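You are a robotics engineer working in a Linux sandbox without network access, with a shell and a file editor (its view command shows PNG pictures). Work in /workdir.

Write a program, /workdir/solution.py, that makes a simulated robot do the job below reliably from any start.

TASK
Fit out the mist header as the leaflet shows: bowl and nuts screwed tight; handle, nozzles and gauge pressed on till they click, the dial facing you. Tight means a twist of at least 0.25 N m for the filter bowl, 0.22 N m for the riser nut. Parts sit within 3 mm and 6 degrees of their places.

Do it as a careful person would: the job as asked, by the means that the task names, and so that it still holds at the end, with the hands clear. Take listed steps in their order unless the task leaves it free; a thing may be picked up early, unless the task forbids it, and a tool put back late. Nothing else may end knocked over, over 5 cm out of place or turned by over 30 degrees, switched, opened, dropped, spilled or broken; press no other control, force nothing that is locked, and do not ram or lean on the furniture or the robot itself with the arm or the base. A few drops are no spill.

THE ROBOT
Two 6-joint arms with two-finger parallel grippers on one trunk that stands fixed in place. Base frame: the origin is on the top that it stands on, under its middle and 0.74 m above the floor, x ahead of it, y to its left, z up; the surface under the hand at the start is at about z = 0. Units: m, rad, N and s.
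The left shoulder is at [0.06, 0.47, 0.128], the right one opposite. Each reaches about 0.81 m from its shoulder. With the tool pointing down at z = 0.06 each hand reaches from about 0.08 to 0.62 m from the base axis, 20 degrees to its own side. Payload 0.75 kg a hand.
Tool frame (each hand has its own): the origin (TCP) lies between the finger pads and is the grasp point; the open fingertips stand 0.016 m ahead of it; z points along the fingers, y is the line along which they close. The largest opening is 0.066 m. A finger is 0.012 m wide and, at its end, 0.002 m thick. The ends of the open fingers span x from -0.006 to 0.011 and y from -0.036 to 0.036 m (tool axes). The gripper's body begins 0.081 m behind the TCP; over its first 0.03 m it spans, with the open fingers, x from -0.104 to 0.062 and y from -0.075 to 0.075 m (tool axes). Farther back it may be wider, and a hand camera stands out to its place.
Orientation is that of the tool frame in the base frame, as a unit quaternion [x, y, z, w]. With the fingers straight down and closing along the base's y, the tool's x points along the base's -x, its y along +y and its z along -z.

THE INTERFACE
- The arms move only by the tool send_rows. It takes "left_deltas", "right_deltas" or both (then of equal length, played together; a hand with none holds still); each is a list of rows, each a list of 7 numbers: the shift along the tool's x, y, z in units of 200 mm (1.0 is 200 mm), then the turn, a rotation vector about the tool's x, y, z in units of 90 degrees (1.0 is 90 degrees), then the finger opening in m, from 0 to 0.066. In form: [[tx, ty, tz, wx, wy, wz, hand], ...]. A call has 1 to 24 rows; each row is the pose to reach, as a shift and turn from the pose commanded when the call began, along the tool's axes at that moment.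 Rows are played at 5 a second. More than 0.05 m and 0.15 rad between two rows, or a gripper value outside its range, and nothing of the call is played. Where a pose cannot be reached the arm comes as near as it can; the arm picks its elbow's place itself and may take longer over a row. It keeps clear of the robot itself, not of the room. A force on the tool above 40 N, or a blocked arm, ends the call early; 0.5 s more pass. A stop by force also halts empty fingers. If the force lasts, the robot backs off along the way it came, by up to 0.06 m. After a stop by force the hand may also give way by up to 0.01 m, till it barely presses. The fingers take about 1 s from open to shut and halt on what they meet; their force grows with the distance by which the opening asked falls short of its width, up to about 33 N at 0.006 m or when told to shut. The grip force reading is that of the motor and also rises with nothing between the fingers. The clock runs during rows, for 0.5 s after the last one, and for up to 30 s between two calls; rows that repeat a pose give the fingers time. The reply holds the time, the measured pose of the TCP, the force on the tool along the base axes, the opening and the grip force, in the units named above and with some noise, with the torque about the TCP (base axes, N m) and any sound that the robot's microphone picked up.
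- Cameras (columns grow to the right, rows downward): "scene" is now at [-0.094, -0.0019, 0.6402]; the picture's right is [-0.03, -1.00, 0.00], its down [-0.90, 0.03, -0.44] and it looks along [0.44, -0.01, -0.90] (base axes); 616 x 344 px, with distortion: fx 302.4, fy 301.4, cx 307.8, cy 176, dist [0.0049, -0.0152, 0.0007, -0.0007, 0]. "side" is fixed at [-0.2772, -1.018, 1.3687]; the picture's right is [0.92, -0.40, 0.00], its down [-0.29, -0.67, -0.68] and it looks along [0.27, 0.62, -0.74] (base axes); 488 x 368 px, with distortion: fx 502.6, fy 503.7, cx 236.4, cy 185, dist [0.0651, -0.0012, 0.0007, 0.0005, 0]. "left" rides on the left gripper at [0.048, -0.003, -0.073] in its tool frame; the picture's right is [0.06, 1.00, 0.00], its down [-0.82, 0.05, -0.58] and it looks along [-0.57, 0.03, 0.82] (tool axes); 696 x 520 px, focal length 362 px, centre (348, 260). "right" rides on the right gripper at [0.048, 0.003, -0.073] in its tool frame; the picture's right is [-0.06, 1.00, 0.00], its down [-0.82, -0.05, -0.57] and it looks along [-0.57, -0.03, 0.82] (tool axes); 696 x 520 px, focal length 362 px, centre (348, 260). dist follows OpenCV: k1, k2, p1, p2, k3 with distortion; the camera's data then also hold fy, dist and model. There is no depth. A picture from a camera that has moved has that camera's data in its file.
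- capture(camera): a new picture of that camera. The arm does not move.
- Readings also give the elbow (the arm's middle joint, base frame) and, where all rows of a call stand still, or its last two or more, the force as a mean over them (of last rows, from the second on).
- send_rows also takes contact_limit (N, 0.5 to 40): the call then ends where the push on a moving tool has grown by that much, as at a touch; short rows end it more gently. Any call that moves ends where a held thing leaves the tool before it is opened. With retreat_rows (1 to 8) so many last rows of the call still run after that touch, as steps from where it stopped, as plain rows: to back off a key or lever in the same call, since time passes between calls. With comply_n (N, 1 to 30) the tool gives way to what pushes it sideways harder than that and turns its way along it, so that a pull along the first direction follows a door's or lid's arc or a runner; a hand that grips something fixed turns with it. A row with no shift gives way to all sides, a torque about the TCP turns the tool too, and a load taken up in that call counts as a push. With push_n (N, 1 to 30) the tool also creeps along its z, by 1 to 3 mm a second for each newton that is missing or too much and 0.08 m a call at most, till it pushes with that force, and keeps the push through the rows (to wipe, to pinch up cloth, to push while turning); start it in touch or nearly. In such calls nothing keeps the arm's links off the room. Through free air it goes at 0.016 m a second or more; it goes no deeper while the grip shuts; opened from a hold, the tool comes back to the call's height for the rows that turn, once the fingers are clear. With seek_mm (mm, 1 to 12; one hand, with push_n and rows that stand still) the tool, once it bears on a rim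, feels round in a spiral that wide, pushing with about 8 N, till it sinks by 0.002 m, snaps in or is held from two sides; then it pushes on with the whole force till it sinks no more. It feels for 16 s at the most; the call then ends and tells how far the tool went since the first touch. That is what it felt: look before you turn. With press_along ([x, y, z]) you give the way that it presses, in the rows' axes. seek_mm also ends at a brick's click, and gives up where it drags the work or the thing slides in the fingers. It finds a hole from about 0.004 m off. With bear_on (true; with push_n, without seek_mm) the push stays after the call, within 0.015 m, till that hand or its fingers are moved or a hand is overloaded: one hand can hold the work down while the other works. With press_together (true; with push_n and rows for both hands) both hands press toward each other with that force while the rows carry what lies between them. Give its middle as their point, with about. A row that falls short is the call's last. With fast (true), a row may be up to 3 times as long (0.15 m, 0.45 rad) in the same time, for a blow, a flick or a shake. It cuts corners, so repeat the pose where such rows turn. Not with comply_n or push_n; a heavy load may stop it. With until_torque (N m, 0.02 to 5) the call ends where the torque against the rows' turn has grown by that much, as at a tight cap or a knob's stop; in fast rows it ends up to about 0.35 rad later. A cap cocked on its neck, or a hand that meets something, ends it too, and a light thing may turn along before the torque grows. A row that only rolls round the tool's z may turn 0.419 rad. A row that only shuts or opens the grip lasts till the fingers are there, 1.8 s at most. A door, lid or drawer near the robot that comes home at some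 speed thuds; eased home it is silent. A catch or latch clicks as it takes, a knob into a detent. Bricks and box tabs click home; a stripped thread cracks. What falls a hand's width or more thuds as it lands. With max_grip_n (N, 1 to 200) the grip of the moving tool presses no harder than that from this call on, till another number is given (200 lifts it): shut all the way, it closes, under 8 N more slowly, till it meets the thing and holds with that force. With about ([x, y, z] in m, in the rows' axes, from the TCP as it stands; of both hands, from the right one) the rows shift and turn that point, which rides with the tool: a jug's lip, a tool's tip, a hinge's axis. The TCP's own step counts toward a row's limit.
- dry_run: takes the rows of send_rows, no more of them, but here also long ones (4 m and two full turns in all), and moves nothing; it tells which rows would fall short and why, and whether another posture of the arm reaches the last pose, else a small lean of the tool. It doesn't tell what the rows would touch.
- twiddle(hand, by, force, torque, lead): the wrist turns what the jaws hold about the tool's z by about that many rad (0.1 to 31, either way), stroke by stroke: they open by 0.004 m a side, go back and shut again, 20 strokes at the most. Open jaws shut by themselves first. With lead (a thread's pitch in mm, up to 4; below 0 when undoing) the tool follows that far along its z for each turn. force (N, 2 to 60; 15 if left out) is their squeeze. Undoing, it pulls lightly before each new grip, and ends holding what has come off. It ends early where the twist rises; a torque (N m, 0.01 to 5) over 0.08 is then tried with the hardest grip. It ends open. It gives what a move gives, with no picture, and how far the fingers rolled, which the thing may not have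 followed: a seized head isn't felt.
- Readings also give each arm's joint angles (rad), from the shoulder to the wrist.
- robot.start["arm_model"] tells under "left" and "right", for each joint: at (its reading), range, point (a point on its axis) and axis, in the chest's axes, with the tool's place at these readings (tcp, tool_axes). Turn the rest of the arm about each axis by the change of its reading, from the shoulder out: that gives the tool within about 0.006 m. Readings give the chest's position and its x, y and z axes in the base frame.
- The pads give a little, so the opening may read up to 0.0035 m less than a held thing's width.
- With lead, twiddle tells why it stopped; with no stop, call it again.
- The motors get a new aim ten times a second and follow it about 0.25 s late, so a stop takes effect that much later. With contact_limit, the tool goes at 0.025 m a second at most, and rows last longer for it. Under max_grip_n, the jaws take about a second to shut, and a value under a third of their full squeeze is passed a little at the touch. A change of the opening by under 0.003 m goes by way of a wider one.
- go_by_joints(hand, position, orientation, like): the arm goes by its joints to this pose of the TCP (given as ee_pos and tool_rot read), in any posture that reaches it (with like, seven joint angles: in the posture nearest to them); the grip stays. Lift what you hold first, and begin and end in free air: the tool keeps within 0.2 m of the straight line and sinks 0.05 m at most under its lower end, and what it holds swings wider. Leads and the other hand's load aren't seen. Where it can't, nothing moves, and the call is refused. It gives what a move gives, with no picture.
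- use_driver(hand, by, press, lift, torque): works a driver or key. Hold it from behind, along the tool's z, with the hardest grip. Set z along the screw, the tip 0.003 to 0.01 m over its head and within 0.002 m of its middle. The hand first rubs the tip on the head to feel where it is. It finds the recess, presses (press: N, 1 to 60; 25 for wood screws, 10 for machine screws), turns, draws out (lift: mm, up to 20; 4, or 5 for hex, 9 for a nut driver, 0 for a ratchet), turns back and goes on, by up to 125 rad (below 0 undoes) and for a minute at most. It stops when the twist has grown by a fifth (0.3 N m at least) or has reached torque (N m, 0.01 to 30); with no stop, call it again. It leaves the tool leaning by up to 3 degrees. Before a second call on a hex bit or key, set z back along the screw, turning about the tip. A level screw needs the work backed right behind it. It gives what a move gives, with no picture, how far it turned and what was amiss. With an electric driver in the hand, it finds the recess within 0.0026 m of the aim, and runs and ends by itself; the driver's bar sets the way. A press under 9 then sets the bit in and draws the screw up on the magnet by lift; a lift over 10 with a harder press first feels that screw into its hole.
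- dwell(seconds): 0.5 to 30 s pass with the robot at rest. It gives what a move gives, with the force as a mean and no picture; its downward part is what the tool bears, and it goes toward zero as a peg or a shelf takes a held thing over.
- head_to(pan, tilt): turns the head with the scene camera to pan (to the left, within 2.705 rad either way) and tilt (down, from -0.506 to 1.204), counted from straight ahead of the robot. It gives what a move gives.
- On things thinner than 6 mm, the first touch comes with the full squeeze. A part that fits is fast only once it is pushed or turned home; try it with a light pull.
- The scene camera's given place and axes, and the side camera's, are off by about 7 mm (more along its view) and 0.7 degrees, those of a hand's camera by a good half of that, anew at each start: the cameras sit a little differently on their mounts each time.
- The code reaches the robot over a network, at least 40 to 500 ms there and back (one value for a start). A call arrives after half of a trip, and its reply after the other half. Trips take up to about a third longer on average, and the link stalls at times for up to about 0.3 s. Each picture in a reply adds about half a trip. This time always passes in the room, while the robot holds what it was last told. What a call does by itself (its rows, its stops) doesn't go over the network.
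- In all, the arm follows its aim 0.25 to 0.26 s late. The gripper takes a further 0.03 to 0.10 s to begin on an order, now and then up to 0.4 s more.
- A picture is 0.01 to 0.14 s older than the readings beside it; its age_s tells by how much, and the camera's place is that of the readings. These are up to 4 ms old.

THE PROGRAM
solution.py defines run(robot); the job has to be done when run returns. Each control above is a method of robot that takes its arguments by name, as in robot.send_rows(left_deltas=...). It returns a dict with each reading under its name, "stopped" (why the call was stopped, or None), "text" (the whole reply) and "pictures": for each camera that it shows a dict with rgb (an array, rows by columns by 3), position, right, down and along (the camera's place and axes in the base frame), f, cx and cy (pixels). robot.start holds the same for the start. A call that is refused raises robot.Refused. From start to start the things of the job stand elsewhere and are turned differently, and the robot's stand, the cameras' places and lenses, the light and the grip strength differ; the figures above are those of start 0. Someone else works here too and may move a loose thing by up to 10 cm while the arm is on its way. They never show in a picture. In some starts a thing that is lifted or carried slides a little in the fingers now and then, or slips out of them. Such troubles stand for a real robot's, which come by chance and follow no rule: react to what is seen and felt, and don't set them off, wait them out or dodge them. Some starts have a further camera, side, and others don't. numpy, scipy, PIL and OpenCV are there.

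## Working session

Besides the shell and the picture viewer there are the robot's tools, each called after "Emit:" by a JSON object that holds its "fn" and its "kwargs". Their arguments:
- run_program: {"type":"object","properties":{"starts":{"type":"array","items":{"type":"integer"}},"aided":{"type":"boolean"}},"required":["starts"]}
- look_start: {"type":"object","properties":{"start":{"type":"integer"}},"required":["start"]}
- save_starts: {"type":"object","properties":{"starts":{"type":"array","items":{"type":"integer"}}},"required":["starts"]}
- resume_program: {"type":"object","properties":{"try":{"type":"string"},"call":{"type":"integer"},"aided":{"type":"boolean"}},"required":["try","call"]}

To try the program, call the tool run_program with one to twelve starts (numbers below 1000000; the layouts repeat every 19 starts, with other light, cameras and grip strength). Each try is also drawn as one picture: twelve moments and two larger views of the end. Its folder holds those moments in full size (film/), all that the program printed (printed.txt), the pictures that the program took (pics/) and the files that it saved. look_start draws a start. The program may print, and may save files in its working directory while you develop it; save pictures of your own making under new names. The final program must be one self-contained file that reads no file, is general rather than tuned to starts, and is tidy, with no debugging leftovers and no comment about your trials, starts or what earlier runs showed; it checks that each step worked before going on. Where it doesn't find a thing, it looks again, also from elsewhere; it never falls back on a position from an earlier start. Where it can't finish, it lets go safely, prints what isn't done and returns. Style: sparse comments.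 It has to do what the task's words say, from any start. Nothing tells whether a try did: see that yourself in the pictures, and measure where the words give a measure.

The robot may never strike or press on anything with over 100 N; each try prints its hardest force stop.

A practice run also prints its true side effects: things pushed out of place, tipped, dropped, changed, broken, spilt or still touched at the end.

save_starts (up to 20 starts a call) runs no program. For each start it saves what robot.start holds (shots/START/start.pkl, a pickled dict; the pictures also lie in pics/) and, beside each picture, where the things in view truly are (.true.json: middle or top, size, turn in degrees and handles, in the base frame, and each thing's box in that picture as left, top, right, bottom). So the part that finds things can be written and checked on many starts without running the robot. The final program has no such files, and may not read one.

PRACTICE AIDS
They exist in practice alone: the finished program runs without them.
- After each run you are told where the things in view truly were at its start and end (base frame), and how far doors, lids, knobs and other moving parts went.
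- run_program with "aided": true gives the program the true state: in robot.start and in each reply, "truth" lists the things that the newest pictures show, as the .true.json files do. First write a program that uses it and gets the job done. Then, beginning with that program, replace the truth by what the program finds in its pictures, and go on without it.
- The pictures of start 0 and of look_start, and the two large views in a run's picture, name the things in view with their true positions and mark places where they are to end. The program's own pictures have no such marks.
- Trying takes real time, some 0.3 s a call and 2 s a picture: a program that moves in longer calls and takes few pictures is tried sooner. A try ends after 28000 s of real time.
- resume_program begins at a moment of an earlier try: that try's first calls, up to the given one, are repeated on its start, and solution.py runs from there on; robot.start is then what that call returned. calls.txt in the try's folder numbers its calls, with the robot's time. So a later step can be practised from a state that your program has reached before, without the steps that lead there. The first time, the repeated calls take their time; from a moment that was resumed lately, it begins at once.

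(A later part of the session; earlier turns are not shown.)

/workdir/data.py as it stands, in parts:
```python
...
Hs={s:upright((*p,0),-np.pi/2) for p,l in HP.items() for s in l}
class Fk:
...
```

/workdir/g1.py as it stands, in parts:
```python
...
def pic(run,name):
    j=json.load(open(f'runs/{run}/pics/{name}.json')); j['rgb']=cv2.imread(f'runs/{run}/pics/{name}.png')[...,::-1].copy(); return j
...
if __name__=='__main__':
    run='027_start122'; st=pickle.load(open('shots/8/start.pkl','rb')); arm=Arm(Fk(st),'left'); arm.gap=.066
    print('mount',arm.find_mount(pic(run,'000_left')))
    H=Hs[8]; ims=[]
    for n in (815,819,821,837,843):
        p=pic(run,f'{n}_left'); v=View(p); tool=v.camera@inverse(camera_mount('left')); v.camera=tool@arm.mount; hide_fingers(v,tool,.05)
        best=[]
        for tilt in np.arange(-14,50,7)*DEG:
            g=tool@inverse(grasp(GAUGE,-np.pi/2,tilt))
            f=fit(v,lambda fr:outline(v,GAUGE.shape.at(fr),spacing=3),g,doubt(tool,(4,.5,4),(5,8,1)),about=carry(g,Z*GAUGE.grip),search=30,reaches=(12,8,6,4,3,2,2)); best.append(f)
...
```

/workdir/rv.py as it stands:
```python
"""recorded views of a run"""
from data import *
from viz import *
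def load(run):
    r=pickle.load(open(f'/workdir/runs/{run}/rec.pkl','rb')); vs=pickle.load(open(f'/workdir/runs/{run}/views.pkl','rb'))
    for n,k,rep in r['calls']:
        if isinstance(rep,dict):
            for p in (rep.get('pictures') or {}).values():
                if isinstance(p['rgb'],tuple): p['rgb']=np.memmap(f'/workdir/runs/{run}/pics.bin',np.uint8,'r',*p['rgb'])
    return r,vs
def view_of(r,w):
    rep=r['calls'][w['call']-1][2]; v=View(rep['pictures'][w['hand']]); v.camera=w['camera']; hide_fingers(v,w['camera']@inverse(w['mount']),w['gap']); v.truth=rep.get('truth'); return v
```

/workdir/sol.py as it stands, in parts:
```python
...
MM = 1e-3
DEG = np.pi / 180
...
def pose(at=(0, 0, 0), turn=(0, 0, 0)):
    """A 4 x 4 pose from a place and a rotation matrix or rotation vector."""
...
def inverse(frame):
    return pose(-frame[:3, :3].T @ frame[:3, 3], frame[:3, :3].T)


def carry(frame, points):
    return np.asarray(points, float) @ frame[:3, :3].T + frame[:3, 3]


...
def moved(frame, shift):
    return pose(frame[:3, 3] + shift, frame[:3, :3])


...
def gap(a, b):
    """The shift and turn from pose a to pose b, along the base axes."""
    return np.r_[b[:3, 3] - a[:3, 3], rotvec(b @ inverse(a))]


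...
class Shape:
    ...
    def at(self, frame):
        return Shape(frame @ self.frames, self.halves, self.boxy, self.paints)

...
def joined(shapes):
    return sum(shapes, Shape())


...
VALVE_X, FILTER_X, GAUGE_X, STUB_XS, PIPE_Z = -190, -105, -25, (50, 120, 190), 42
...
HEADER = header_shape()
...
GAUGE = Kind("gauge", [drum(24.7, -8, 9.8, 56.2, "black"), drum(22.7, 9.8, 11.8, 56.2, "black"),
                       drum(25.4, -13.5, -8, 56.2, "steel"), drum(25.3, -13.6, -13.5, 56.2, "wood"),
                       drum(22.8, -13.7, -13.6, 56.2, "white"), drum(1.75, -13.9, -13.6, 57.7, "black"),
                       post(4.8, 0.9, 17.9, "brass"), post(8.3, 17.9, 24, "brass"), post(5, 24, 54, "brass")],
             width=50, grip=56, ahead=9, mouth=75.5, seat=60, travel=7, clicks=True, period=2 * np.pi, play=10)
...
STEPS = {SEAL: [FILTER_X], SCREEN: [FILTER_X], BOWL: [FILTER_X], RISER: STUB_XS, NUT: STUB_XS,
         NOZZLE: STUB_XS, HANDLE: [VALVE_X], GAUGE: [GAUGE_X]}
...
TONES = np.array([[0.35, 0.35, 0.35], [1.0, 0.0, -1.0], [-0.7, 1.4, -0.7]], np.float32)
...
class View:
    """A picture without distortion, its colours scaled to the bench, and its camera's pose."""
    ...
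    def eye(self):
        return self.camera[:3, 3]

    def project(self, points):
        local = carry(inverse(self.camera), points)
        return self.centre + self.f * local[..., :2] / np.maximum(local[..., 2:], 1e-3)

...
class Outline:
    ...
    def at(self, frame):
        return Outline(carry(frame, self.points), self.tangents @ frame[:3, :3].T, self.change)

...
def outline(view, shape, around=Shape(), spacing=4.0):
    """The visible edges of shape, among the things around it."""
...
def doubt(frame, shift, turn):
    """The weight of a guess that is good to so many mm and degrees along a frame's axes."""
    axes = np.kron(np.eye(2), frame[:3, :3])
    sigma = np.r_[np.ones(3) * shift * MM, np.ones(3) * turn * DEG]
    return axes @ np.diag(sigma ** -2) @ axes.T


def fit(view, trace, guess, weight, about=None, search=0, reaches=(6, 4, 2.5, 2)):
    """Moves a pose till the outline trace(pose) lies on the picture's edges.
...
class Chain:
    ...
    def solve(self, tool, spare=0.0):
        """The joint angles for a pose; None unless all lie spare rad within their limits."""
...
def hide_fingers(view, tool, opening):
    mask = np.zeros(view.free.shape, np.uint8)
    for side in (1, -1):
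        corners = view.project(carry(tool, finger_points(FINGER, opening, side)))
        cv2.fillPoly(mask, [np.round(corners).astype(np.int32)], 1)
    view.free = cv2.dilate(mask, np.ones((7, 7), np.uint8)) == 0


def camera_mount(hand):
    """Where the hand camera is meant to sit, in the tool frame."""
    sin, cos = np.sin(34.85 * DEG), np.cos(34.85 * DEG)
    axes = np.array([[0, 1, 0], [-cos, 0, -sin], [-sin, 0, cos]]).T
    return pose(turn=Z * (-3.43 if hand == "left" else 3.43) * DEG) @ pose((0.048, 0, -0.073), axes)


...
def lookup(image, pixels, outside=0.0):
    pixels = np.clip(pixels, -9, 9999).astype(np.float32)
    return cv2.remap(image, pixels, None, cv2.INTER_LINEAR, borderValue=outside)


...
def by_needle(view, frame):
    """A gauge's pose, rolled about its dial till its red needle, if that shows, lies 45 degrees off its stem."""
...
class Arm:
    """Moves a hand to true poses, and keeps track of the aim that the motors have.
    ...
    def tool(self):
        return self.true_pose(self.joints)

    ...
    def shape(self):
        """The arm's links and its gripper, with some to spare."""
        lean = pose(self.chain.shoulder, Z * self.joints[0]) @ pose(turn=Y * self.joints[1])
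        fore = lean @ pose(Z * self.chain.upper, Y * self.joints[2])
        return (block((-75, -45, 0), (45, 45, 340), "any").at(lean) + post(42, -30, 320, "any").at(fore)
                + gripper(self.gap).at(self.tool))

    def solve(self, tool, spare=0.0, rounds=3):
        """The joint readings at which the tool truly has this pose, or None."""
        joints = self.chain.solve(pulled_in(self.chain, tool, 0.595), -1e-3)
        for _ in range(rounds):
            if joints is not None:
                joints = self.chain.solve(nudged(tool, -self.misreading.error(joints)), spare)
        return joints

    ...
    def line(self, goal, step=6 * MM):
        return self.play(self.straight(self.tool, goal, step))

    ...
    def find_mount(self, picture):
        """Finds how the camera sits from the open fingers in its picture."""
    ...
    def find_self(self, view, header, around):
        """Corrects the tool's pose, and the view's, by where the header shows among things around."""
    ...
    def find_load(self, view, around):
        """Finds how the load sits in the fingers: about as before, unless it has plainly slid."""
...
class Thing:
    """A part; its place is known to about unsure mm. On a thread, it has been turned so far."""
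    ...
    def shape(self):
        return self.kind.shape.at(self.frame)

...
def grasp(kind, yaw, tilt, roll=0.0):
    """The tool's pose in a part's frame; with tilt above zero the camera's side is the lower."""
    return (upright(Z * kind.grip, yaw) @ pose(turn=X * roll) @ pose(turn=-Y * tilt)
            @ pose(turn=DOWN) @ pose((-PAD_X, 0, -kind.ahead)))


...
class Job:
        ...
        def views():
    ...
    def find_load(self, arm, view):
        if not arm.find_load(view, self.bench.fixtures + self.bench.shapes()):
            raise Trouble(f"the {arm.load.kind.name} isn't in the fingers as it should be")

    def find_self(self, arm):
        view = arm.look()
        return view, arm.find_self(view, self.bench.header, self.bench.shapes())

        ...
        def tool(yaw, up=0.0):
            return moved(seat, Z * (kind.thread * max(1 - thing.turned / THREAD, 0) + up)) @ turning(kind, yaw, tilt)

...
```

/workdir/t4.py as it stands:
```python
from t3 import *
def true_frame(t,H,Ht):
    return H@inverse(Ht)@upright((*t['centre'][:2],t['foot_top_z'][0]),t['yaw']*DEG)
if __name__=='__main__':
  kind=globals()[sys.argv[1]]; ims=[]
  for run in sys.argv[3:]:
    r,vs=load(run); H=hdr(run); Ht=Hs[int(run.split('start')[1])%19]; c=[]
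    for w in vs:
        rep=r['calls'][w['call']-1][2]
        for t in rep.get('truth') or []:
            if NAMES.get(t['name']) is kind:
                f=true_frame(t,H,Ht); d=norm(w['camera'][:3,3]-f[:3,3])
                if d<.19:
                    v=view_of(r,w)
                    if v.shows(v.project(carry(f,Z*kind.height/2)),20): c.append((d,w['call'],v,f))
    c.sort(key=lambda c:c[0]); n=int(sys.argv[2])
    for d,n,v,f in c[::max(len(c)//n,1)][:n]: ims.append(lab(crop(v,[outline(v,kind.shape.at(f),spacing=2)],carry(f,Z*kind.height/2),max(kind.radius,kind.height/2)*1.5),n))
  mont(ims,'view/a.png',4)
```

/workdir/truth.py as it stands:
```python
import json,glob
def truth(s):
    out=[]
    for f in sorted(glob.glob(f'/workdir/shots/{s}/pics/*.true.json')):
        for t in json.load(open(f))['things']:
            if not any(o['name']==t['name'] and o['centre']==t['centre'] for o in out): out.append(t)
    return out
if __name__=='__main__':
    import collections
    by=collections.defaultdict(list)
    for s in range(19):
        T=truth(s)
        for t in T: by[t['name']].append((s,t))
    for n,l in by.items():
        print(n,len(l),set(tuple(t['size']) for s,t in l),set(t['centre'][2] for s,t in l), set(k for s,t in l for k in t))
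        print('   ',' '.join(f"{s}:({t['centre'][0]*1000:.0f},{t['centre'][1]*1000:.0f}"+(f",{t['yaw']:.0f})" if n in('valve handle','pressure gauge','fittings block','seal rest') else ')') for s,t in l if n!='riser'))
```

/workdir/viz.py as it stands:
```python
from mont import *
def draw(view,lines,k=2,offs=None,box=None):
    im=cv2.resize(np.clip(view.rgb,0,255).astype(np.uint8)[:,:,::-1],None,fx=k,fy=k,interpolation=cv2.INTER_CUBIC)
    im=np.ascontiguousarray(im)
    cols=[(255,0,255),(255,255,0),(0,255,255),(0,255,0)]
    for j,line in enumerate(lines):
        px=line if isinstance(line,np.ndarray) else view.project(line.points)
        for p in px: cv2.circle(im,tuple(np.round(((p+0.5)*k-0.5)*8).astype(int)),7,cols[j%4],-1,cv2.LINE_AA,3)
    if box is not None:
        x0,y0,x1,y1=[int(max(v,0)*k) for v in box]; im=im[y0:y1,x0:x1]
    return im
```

View /workdir/view/a.png

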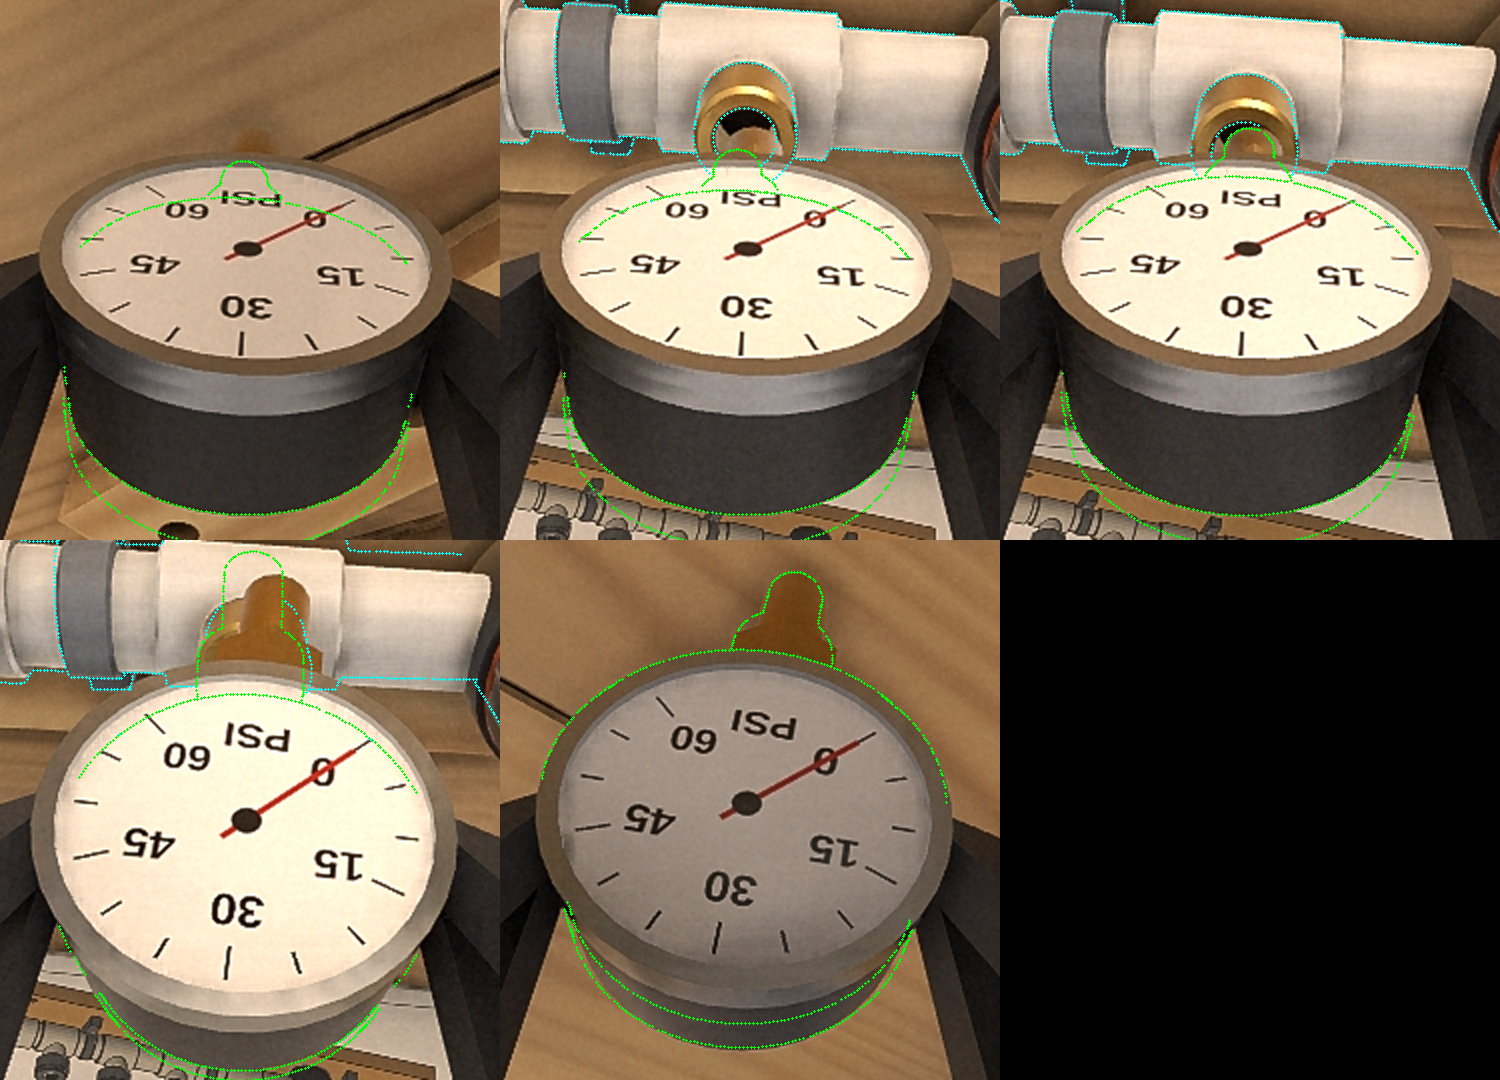

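```bash
cd /workdir && sed -i 's#grasp(GAUGE,-np.pi/2,tilt)#grasp(GAUGE,np.pi/2,tilt)#' g1.py && python3 g1.py
```

```text
mount True
815 0.90/243 pitch 7.2 roll -0.6 centre [2.53 0.05 6.03] foot [ 9.58  0.68 61.78]
815 0.90/242 pitch 7.2 roll -0.6 centre [2.53 0.05 6.03] foot [ 9.58  0.68 61.78]
815 0.90/241 pitch 7.2 roll -0.6 centre [2.53 0.05 6.03] foot [ 9.58  0.67 61.78]
   needle pitch 7.2 roll -0.9 centre [2.53 0.05 6.03] foot [ 9.58  0.96 61.78]
819 0.91/246 pitch 7.2 roll -0.3 centre [2.55 0.06 6.03] foot [ 9.6   0.39 61.78]
819 0.91/246 pitch 7.2 roll -0.3 centre [2.55 0.06 6.03] foot [ 9.6   0.37 61.78]
819 0.90/243 pitch 7.2 roll -4.5 centre [2.53 0.07 6.04] foot [ 9.56  4.48 61.62]
   needle pitch 7.2 roll -1.0 centre [2.55 0.06 6.03] foot [ 9.6   1.02 61.77]
   header 0.59 foot rel. to socket [-1.59 -2.62 11.45] [-1.06  1.   -0.09]
821 0.93/252 pitch 7.2 roll -0.3 centre [2.53 0.06 6.03] foot [ 9.55  0.32 61.79]
821 0.93/252 pitch 7.2 roll -0.3 centre [2.53 0.06 6.03] foot [ 9.56  0.34 61.79]
821 0.93/252 pitch 7.2 roll -0.3 centre [2.53 0.06 6.03] foot [ 9.55  0.31 61.79]
   needle pitch 7.2 roll -0.9 centre [2.53 0.06 6.03] foot [ 9.55  0.94 61.78]
   header 0.58 foot rel. to socket [-1.57 -2.77  4.51] [-0.92  0.89  0.12]
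837 0.73/307 pitch 28.2 roll -4.2 centre [2.27 0.05 4.93] foot [28.85  4.21 54.27]
837 0.70/296 pitch 28.3 roll 0.8 centre [2.27 0.04 4.94] foot [28.93 -0.71 54.41]
837 0.50/157 pitch 38.4 roll -1.2 centre [ 1.96 -0.21  3.74] foot [36.88  1.02 47.76]
   needle pitch 28.2 roll -4.1 centre [2.27 0.05 4.93] foot [28.86  4.11 54.28]
   header 0.53 foot rel. to socket [ -4.46 -21.14  16.42] [-22.54   4.16  -0.52]
843 0.69/286 pitch 27.6 roll -2.1 centre [3.07 0.01 7.72] foot [29.07  2.04 57.51]
843 0.68/282 pitch 27.6 roll -0.8 centre [3.07 0.01 7.72] foot [29.07  0.78 57.54]
843 0.68/283 pitch 27.6 roll -1.9 centre [3.07 0.01 7.72] foot [29.07  1.93 57.51]
   needle pitch 27.3 roll -7.9 centre [3.07 0.01 7.72] foot [28.87  7.77 57.04]
```

View /workdir/view/a.png

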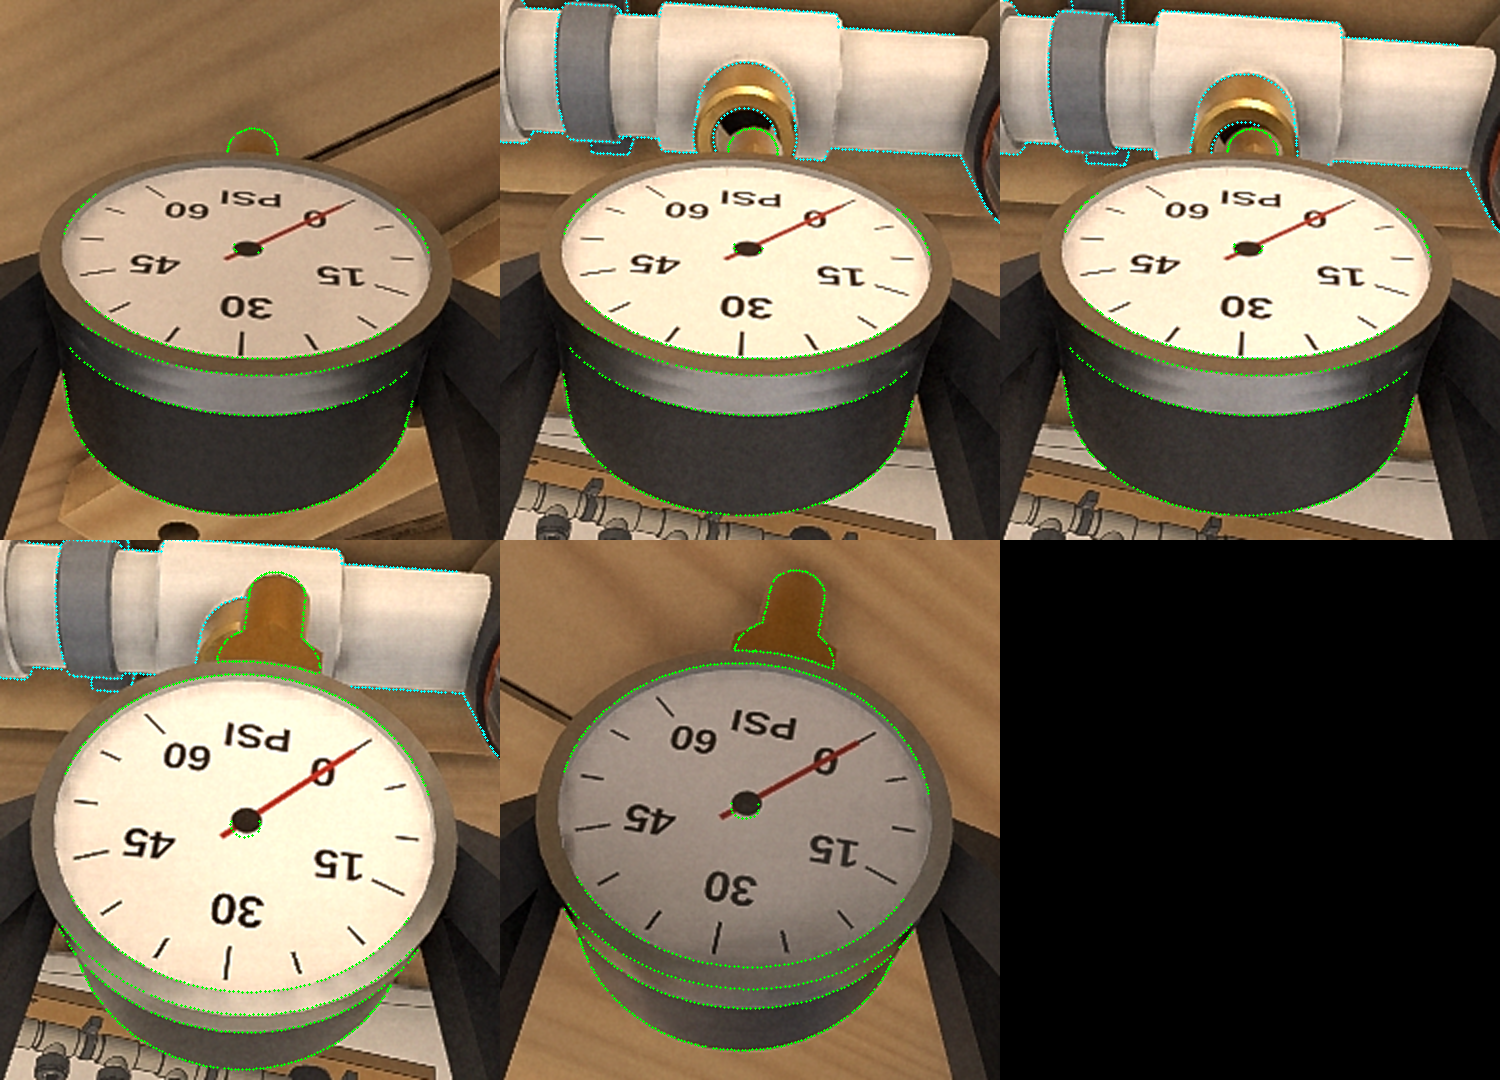

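```bash
cd /workdir && cat > g2.py <<'E'
from g1 import *
run='027_start122'; st=pickle.load(open('shots/8/start.pkl','rb')); arm=Arm(Fk(st),'left'); arm.gap=.066
arm.find_mount(pic(run,'000_left')); H=Hs[8]; print(gap(camera_mount('left'),arm.mount)/np.repeat((MM,DEG),3))
fits=[]; f0=sol.fit
def ff(*a,**k): r=f0(*a,**k); fits.append(r); return r
sol.fit=ff
def desc(h): return 'pitch %.1f roll %.1f yaw %.1f centre %s foot %s'%(np.arcsin(-h[0,2])/DEG,np.arcsin(h[1,2])/DEG,np.arcsin(h[1,1])/DEG,carry(h,Z*.0562)/MM,h[:3,3]/MM)
arm.load=Thing(GAUGE,np.eye(4)); arm.gap=.05
around=joined(k.shape.at(H@pose((x*MM,0,k.seat))) for k in STEPS if k is not GAUGE for x in STEPS[k])
for dx,dz,dp in((0,0,0),(1,0,0),(-1,1,0),(0,-2,0),(0,2,1),(0,0,-2)):
    arm.held=moved(inverse(grasp(GAUGE,np.pi/2,(7+dp)*DEG)),np.array((dx,0,dz))*MM); print('guess',desc(arm.held))
    for n in (815,819,821):
        p=pic(run,f'{n}_left'); v=View(p); tool=v.camera@inverse(camera_mount('left')); arm.joints=arm.chain.solve(tool); v.camera=arm.tool@arm.mount; hide_fingers(v,arm.tool,.05)
        o=''
        if n>815:
            s=arm.find_self(v,H,around); o='self %s %.2f/%d'%(s,fits[-1].share,fits[-1].count)
        r=arm.find_load(v,HEADER.at(H)+around)
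        print('  ',n,o,r,*['%.2f/%d'%(f.share,f.count) for f in fits[-2:]],desc(arm.held),(inverse(H)@arm.tool@arm.held)[:3,3]/MM-(GAUGE_X,0,75.5))
E
python3 g2.py
```

```text
[ 5.43  1.07 -7.22 -0.24  0.14 -0.21]
guess pitch 7.0 roll 0.0 yaw 0.0 centre [ 1.98 -0.    8.8 ] foot [ 8.82 -0.   64.58]
   815  True 0.89/240 0.90/241 pitch 7.2 roll -0.9 yaw 0.2 centre [2.42 0.05 6.16] foot [ 9.43  0.91 61.91] [ 130.15 -211.61  -51.22]
   819 self True 0.84/296 True 0.92/243 0.91/242 pitch 7.2 roll -1.0 yaw 0.2 centre [2.56 0.06 6.03] foot [ 9.64  1.02 61.77] [-1.65 -2.63 11.49]
   821 self True 0.82/277 True 0.93/242 0.93/242 pitch 7.2 roll -0.9 yaw 0.2 centre [2.55 0.06 6.02] foot [ 9.6   0.96 61.77] [-1.63 -2.71  4.57]
guess pitch 7.0 roll 0.0 yaw 0.0 centre [ 2.98 -0.    8.8 ] foot [ 9.82 -0.   64.58]
   815  True 0.15/39 0.90/242 pitch 7.2 roll -0.9 yaw 0.2 centre [2.53 0.05 6.03] foot [ 9.58  0.95 61.78] [ 132.88 -216.31  -48.49]
   819 self True 0.83/288 True 0.91/243 0.92/243 pitch 7.2 roll -1.0 yaw 0.2 centre [2.57 0.06 6.02] foot [ 9.66  1.03 61.76] [-1.66 -2.63 11.51]
   821 self True 0.82/275 True 0.93/242 0.93/242 pitch 7.2 roll -0.9 yaw 0.2 centre [2.55 0.06 6.02] foot [ 9.61  0.96 61.77] [-1.62 -2.7   4.57]
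guess pitch 7.0 roll 0.0 yaw 0.0 centre [ 0.98 -0.    9.8 ] foot [ 7.82 -0.   65.58]
   815  True 0.86/234 0.87/236 pitch 6.2 roll -0.1 yaw 0.2 centre [1.16 0.07 7.2 ] foot [ 7.25  0.15 63.06] [ 134.8  -214.56  -49.49]
   819 self True 0.83/288 True 0.88/237 0.91/242 pitch 6.2 roll -0.1 yaw 0.2 centre [1.29 0.09 7.03] foot [ 7.35  0.22 62.9 ] [-0.84 -0.22 10.62]
   821 self True 0.78/273 True 0.88/235 0.93/243 pitch 6.2 roll -0.1 yaw 0.1 centre [1.34 0.07 6.97] foot [ 7.43  0.15 62.84] [-0.81 -0.44  3.73]
guess pitch 7.0 roll 0.0 yaw 0.0 centre [ 1.98 -0.    6.8 ] foot [ 8.82 -0.   62.58]
   815  True 0.90/245 0.90/241 pitch 7.2 roll -0.9 yaw 0.2 centre [2.49 0.05 6.07] foot [ 9.52  0.92 61.82] [ 132.93 -216.27  -48.52]
   819 self True 0.84/291 True 0.91/243 0.92/243 pitch 7.2 roll -1.0 yaw 0.2 centre [2.56 0.06 6.02] foot [ 9.65  1.03 61.76] [-1.66 -2.64 11.51]
   821 self True 0.83/275 True 0.93/242 0.93/242 pitch 7.2 roll -0.9 yaw 0.2 centre [2.55 0.06 6.02] foot [ 9.6   0.96 61.77] [-1.64 -2.71  4.57]
guess pitch 8.0 roll 0.0 yaw 0.0 centre [ 1.97 -0.   10.8 ] foot [ 9.79 -0.   66.46]
   815  True 0.17/47 0.87/236 pitch 7.2 roll -0.9 yaw 0.2 centre [2.52 0.05 6.03] foot [ 9.56  0.95 61.78] [ 132.86 -216.29  -48.49]
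   819 self True 0.83/289 True 0.91/243 0.91/242 pitch 7.2 roll -1.0 yaw 0.2 centre [2.57 0.06 6.02] foot [ 9.65  1.03 61.76] [-1.66 -2.63 11.5 ]
   821 self True 0.83/276 True 0.93/242 0.93/242 pitch 7.2 roll -0.9 yaw 0.2 centre [2.55 0.06 6.02] foot [ 9.6   0.96 61.77] [-1.63 -2.7   4.57]
guess pitch 5.0 roll 0.0 yaw 0.0 centre [1.98 0.   8.8 ] foot [ 6.88  0.   64.79]
   815  True 0.15/39 0.90/243 pitch 7.2 roll -0.9 yaw 0.2 centre [2.53 0.05 6.03] foot [ 9.58  0.95 61.78] [ 132.85 -216.3   -48.49]
   819 self True 0.84/290 True 0.91/243 0.91/242 pitch 7.2 roll -1.0 yaw 0.2 centre [2.57 0.06 6.02] foot [ 9.66  1.03 61.76] [-1.66 -2.62 11.55]
   821 self True 0.82/277 True 0.93/242 0.93/242 pitch 7.2 roll -0.9 yaw 0.2 centre [2.55 0.06 6.02] foot [ 9.6   0.96 61.76] [-1.62 -2.7   4.56]
```

```bash
cd /workdir; cat rec.py | head -50; cat t12.py | head -30; cat needle.py | head -30
```

```text
"""dev: recorder around the robot"""
import pickle,os,re,time,numpy as np
np.set_printoptions(linewidth=220,suppress=True,precision=1)
class Recorder:
    def __init__(s,robot):
        s.r=robot; s.start=robot.start; s.Refused=robot.Refused; s.calls=[]; s.truth=robot.start.get('truth'); s.f=open('log.txt','w'); s.t=0; s.wall={}; s.pics=open('pics.bin','wb')
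        m=re.search(r'start(\d+)',os.getcwd()); s.n=int(m.group(1)) if m else -1
    def log(s,*a): print(f'[{len(s.calls)} {s.t:.0f}]',*a,file=s.f,flush=True)
    def __getattr__(s,name):
        def call(**k):
            t0=time.time()
            try: r=getattr(s.r,name)(**k)
            except s.Refused as e:
                s.calls.append((name,k,e.args)); s.log('REFUSED',name,e); raise
            s.wall[name]=s.wall.get(name,0)+time.time()-t0; s.calls.append((name,k,s.light(r))); s.t=r.get('time',s.t)
            if r.get('truth') is not None and name=='capture': s.truth=r['truth']
            extra=[l for l in r['text'].split('\n') if not re.match(r'(time|(left|right)_(ee_pos|tool_rot|force|ft_torque|finger_gap|finger_force|joint angles|elbow)|chest position|chest axes|head pan, tilt|(left|right)_mean force|(left|right) joints allow[^:]*|stops so far):',l)] if name!='capture' else []
            if extra or r.get('stopped'): s.log('  <',name,{a:b for a,b in k.items() if 'deltas' not in a and a not in('position','orientation','like')},r.get('stopped'),extra)
            return r
        return call
    def light(s,r):
        r=dict(r); r['pictures']={c:dict(p) for c,p in (r.get('pictures') or {}).items()}
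        for p in r['pictures'].values():
            a=np.ascontiguousarray(p['rgb']); p['rgb']=(s.pics.tell(),a.shape); s.pics.write(a.tobytes())
        return r
    def save(s):
        s.f.flush(); s.pics.close(); pickle.dump({'calls':s.calls,'start':s.start},open('rec.pkl','wb'))
"""held part: firm fit (magenta) and slid fit (cyan)"""
from t4 import *
import sol
KS={k.name:k for k in STEPS}; ims=[]; fits=[]; f0=sol.fit
def fit(*a,**k): r=f0(*a,**k); fits.append(r); return r
sol.fit=fit
class A(Arm):
    def __init__(s): pass
    tool=None
def around(r,w,H,Ht,f):
    tr=r['calls'][w['call']-1][2].get('truth') or []
    T=[(NAMES[u['name']],true_frame(u,H,Ht)) for u in tr if u['name'] in NAMES]
    return HEADER.at(H)+joined(k.shape.at(g) for k,g in T if not(k.name==w['load'] and norm(g[:3,3]-f[:3,3])<.02))
if __name__=='__main__':
  for x in sys.argv[1:]:
    run,n=x.split(':'); r,vs=load(run); w=[w for w in vs if w['call']==int(n)][0]; v=view_of(r,w); kind=KS[w['load']]; H=hdr(run); Ht=Hs[int(run.split('start')[1])%19]
    a=A(); a.load=Thing(kind,None); a.held=w['held']; a.tool=w['camera']@inverse(w['mount']); f=a.tool@a.held; ar=around(r,w,H,Ht,f); a.find_load(v,ar)
    ims.append(lab(crop(v,[outline(v,kind.shape.at(x.frame),ar,spacing=3) for x in fits[-2:]],carry(f,Z*kind.height*.6),max(kind.radius,kind.height/2)*1.5,460),x[4:]+' '+' '.join('%.2f/%d'%(x.share,x.count) for x in fits[-2:])))
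  mont(ims,'view/a.png',3)
from rv import *
import glob
def needle(view,frame):
    run=np.arange(-20,20.1,0.25)
    across,up=np.meshgrid(run,run)
    points=np.stack([across,0*up-14.5,up+56.2],-1)*MM
    pixels=view.project(carry(frame,points))
    colours=lookup(view.rgb,pixels); inside=(np.hypot(across,up)<20)&view.shows(pixels)
    red=colours@(1,-1,0)/colours[inside].mean(); red=np.maximum(red-np.median(red[inside])-0.08,0)*inside
    if red.sum()<1: return 0,0,0,0
    c=np.cov([across.ravel(),up.ravel()],aweights=red.ravel()); w,V=np.linalg.eigh(c)
    return wrap(np.arctan2(*V[:,1]),np.pi)/DEG,red.sum()/16,*np.sqrt(w)
for d in sorted(glob.glob('runs/020_*'))+sorted(glob.glob('runs/019_*')):
    run=d[5:]; r,vs=load(run); o=[]
    for i,w in enumerate(vs):
        if w['load']=='gauge' and len(o)<4:
            v=view_of(r,w); nx=vs[i+1] if i+1<len(vs) and vs[i+1]['load'] else w
            f=w['camera']@inverse(w['mount'])@nx['held']; t=[t for t in v.truth if 'gauge' in t['name']]
            o.append('%d: %.1f s%.0f %.1f/%.1f tilt%s'%(w['call'],*needle(v,f),t[0]['tilt'] if t else '?'))
    if o: print(run,' | '.join(o))
```

```bash
cd /workdir && cat > g3.py <<'E'
from rv import *
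from g1 import pic,Fk
import glob,os,sys
out=[]
def best(v):
    return max((fit(v,lambda fr:outline(v,GAUGE.shape.at(fr),spacing=3),g,doubt(np.eye(4),(4,.5,4),(5,8,1)),about=carry(g,Z*GAUGE.grip),search=30,reaches=(12,8,6,4,3,2,2)) for g in [inverse(grasp(GAUGE,y,t*DEG)) for y,t in((np.pi/2,7),(np.pi/2,17),(np.pi/2,28),(-np.pi/2,10),(-np.pi/2,24))]),key=lambda f:f.share)
if sys.argv[1]=='dev':
  for d in sorted(glob.glob('runs/019_*')+glob.glob('runs/02[0-4]_*')):
    run=d[5:]
    if not os.path.exists(d+'/views.pkl'): continue
    r,vs=load(run); n=0
    for i,w in enumerate(vs[:-1]):
        if w['load']=='gauge' and vs[i+1]['load']=='gauge' and n<4:
            n+=1; c=r['calls'][w['call']-1][2]['pictures'][w['hand']]; v=view_of(r,w)
            out.append(dict(name=f'{run[4:]}:{w["call"]}',rgb=np.clip(v.rgb,0,255).astype(np.uint8),mount=w['mount'],held=vs[i+1]['held'],tool=w['camera']@inverse(w['mount'])))
else:
  st=pickle.load(open('shots/8/start.pkl','rb'))
  for d in sorted(glob.glob('runs/025_*')+glob.glob('runs/027_*')):
    run=d[5:]; ps=sorted((p[:-4] for p in os.listdir(d+'/pics') if p.endswith('png') and 'scene' not in p and 'side' not in p),key=lambda p:int(p.split('_')[0]))
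    ps=['815_left','819_left','821_left','837_left','843_left'] if '122' in run else ps[-4:-1]
    hand=ps[-1].split('_')[1]; arm=Arm(Fk(st),hand); arm.gap=.066; ok=arm.find_mount(pic(run,'000_'+hand))
    for n in ps:
        v=View(pic(run,n)); tool=v.camera@inverse(camera_mount(hand)); v.camera=arm.mount; hide_fingers(v,np.eye(4),.05); f=best(v)
        if f.share>.55: out.append(dict(name=f'{run[4:]}:{n[:-5]}',rgb=np.clip(v.rgb,0,255).astype(np.uint8),mount=arm.mount,held=f.frame,tool=tool))
        else: print(run,n,ok,f.share)
pickle.dump(out,open(f'gauge_{sys.argv[1]}.pkl','wb')); print(len(out))
E
export OMP_NUM_THREADS=1 OPENBLAS_NUM_THREADS=1; python3 g3.py dev & python3 g3.py full; wait
cat > g4.py <<'E'
from data import *
from g1 import draw
import sol
D=pickle.load(open('gauge_dev.pkl','rb'))+pickle.load(open('gauge_full.pkl','rb'))
def vw(d):
    v=View(dict(rgb=d['rgb'],f=362,cx=348,cy=260,right=X,down=Y,along=Z,position=0*X)); v.rgb=d['rgb'].astype(np.float32); v.tones=v.rgb@TONES.T; v.camera=d['mount']; hide_fingers(v,np.eye(4),.05); return v
def pitch(h): return np.arcsin(-h[0,2])/DEG
def front(h): return h[0,1]<0
if __name__=='__main__':
    seen={}; 
    for d in D: seen.setdefault((d['name'].split(':')[0],round(pitch(d['held'])/5),front(d['held'])),d)
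    ims=[]
    for k,d in seen.items():
        im=d['rgb'][90:345,225:475,::-1].copy(); im=cv2.resize(im,(200,204)); cv2.putText(im,'%s %.0f'%(d['name'][5:],pitch(d['held'])),(2,14),0,.45,(0,255,255),1); ims.append(im)
    while len(ims)%9: ims.append(ims[0]*0)
    cv2.imwrite('view/a.png',np.vstack([np.hstack(ims[i:i+9]) for i in range(0,len(ims),9)])); print(len(D),len(seen))
E
python3 g4.py
```

```text
54
62
116 51
```

View /workdir/view/a.png

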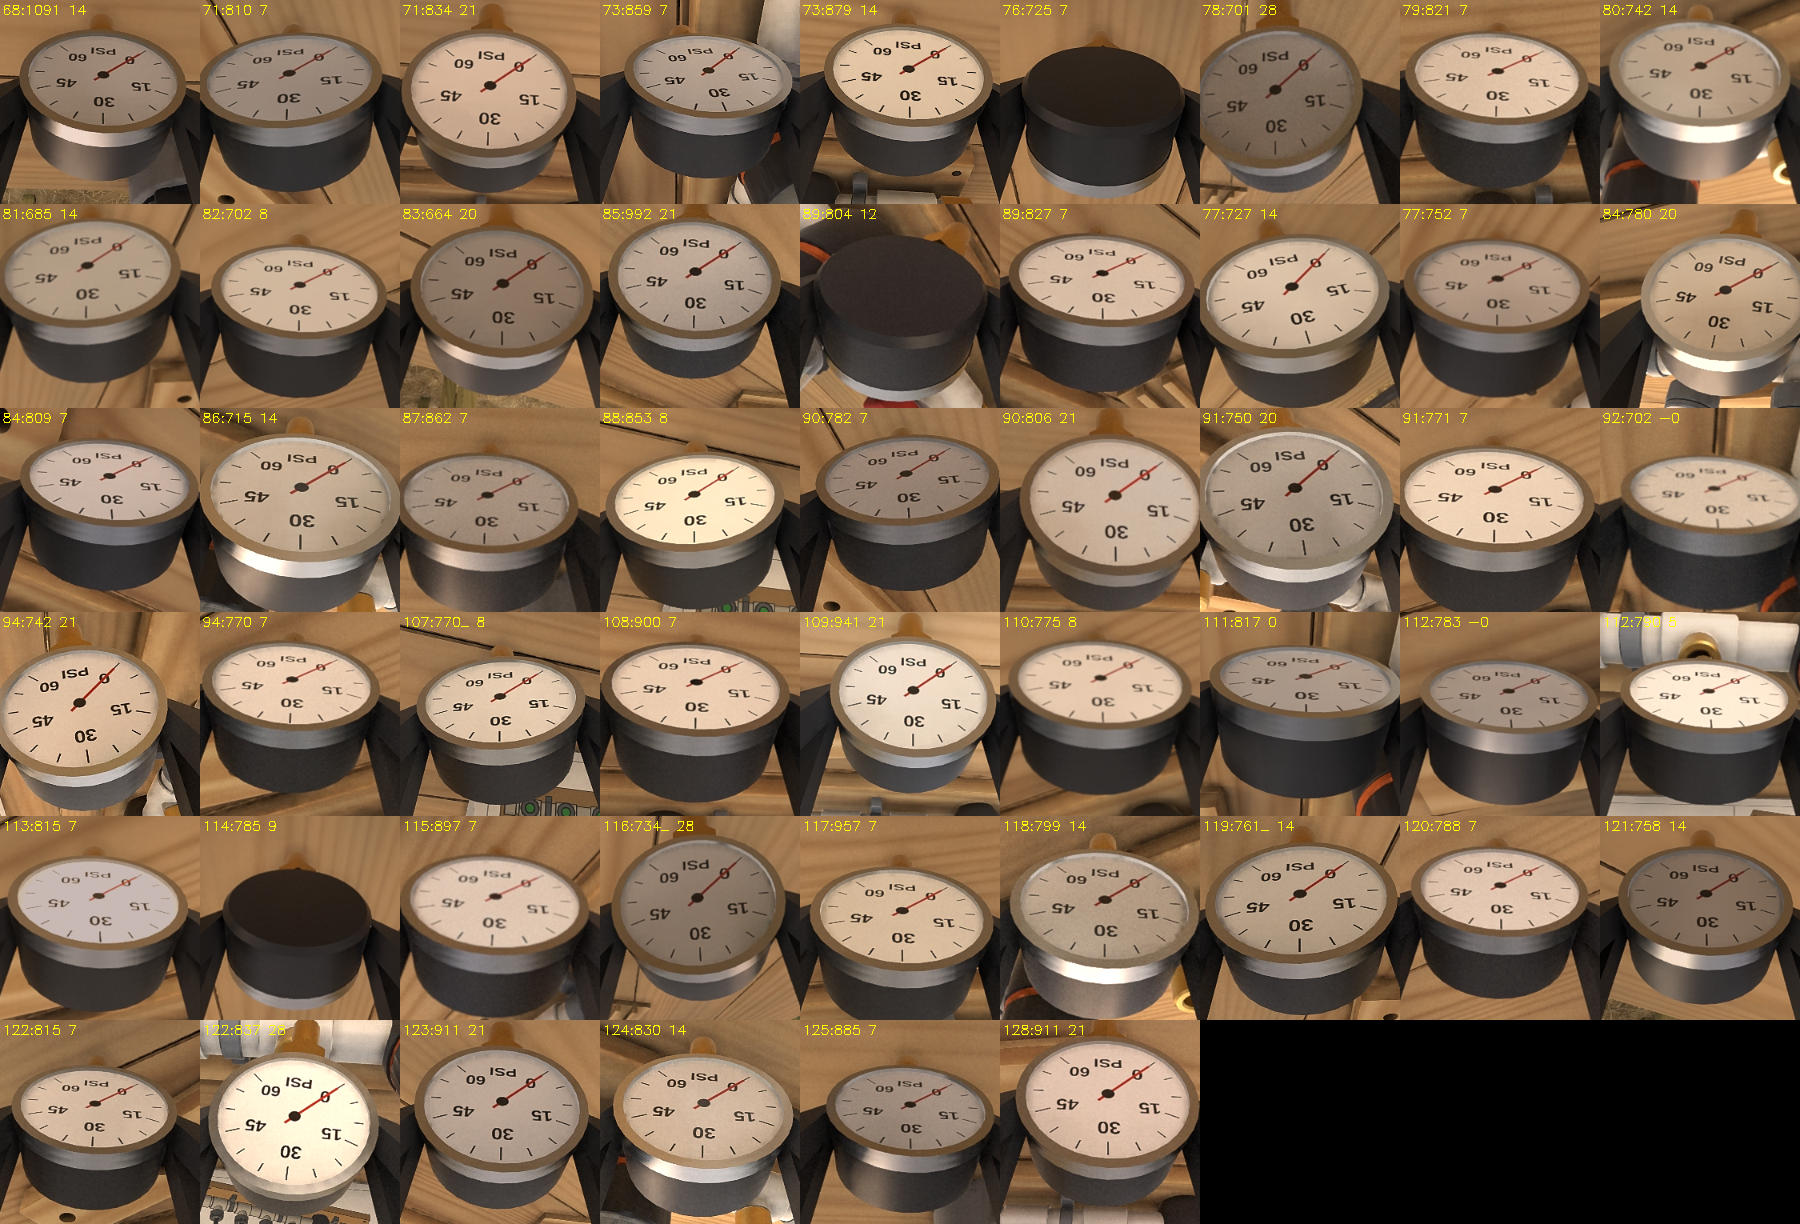

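```bash
cd /workdir && cat > g5.py <<'E'
from g4 import *
run=np.arange(-26,26.01,.1); A,B=np.meshgrid(run,-run)
ims=[];acc={}
for d in D:
    h=d['held']
    if not front(h): continue
    v=vw(d); h=by_needle(v,h)
    pts=np.stack([A,0*A-12.6,B+56.2],-1)*MM
    im=lookup(v.rgb,v.project(carry(h,pts))); im=im/np.median(im[np.hypot(A,B)<20])*190
    acc.setdefault(min(int((pitch(h)+3.5)//7),3),[]).append(im)
out=[np.clip(np.mean(acc[k],0),0,255).astype(np.uint8)[...,::-1].copy() for k in sorted(acc)]; print({k:len(a) for k,a in acc.items()})
for im in out:
    for r in (5,10,15,20,25): cv2.circle(im,(260,260),r*10,(255,120,0),1)
    cv2.line(im,(260,0),(260,520),(255,120,0)); cv2.line(im,(0,260),(520,260),(255,120,0))
cv2.imwrite('view/a.png',np.vstack([np.hstack(out[:2]),np.hstack(out[2:])]))
E
python3 g5.py
```

```text
{2: 23, 1: 49, 3: 31, 0: 7}
```

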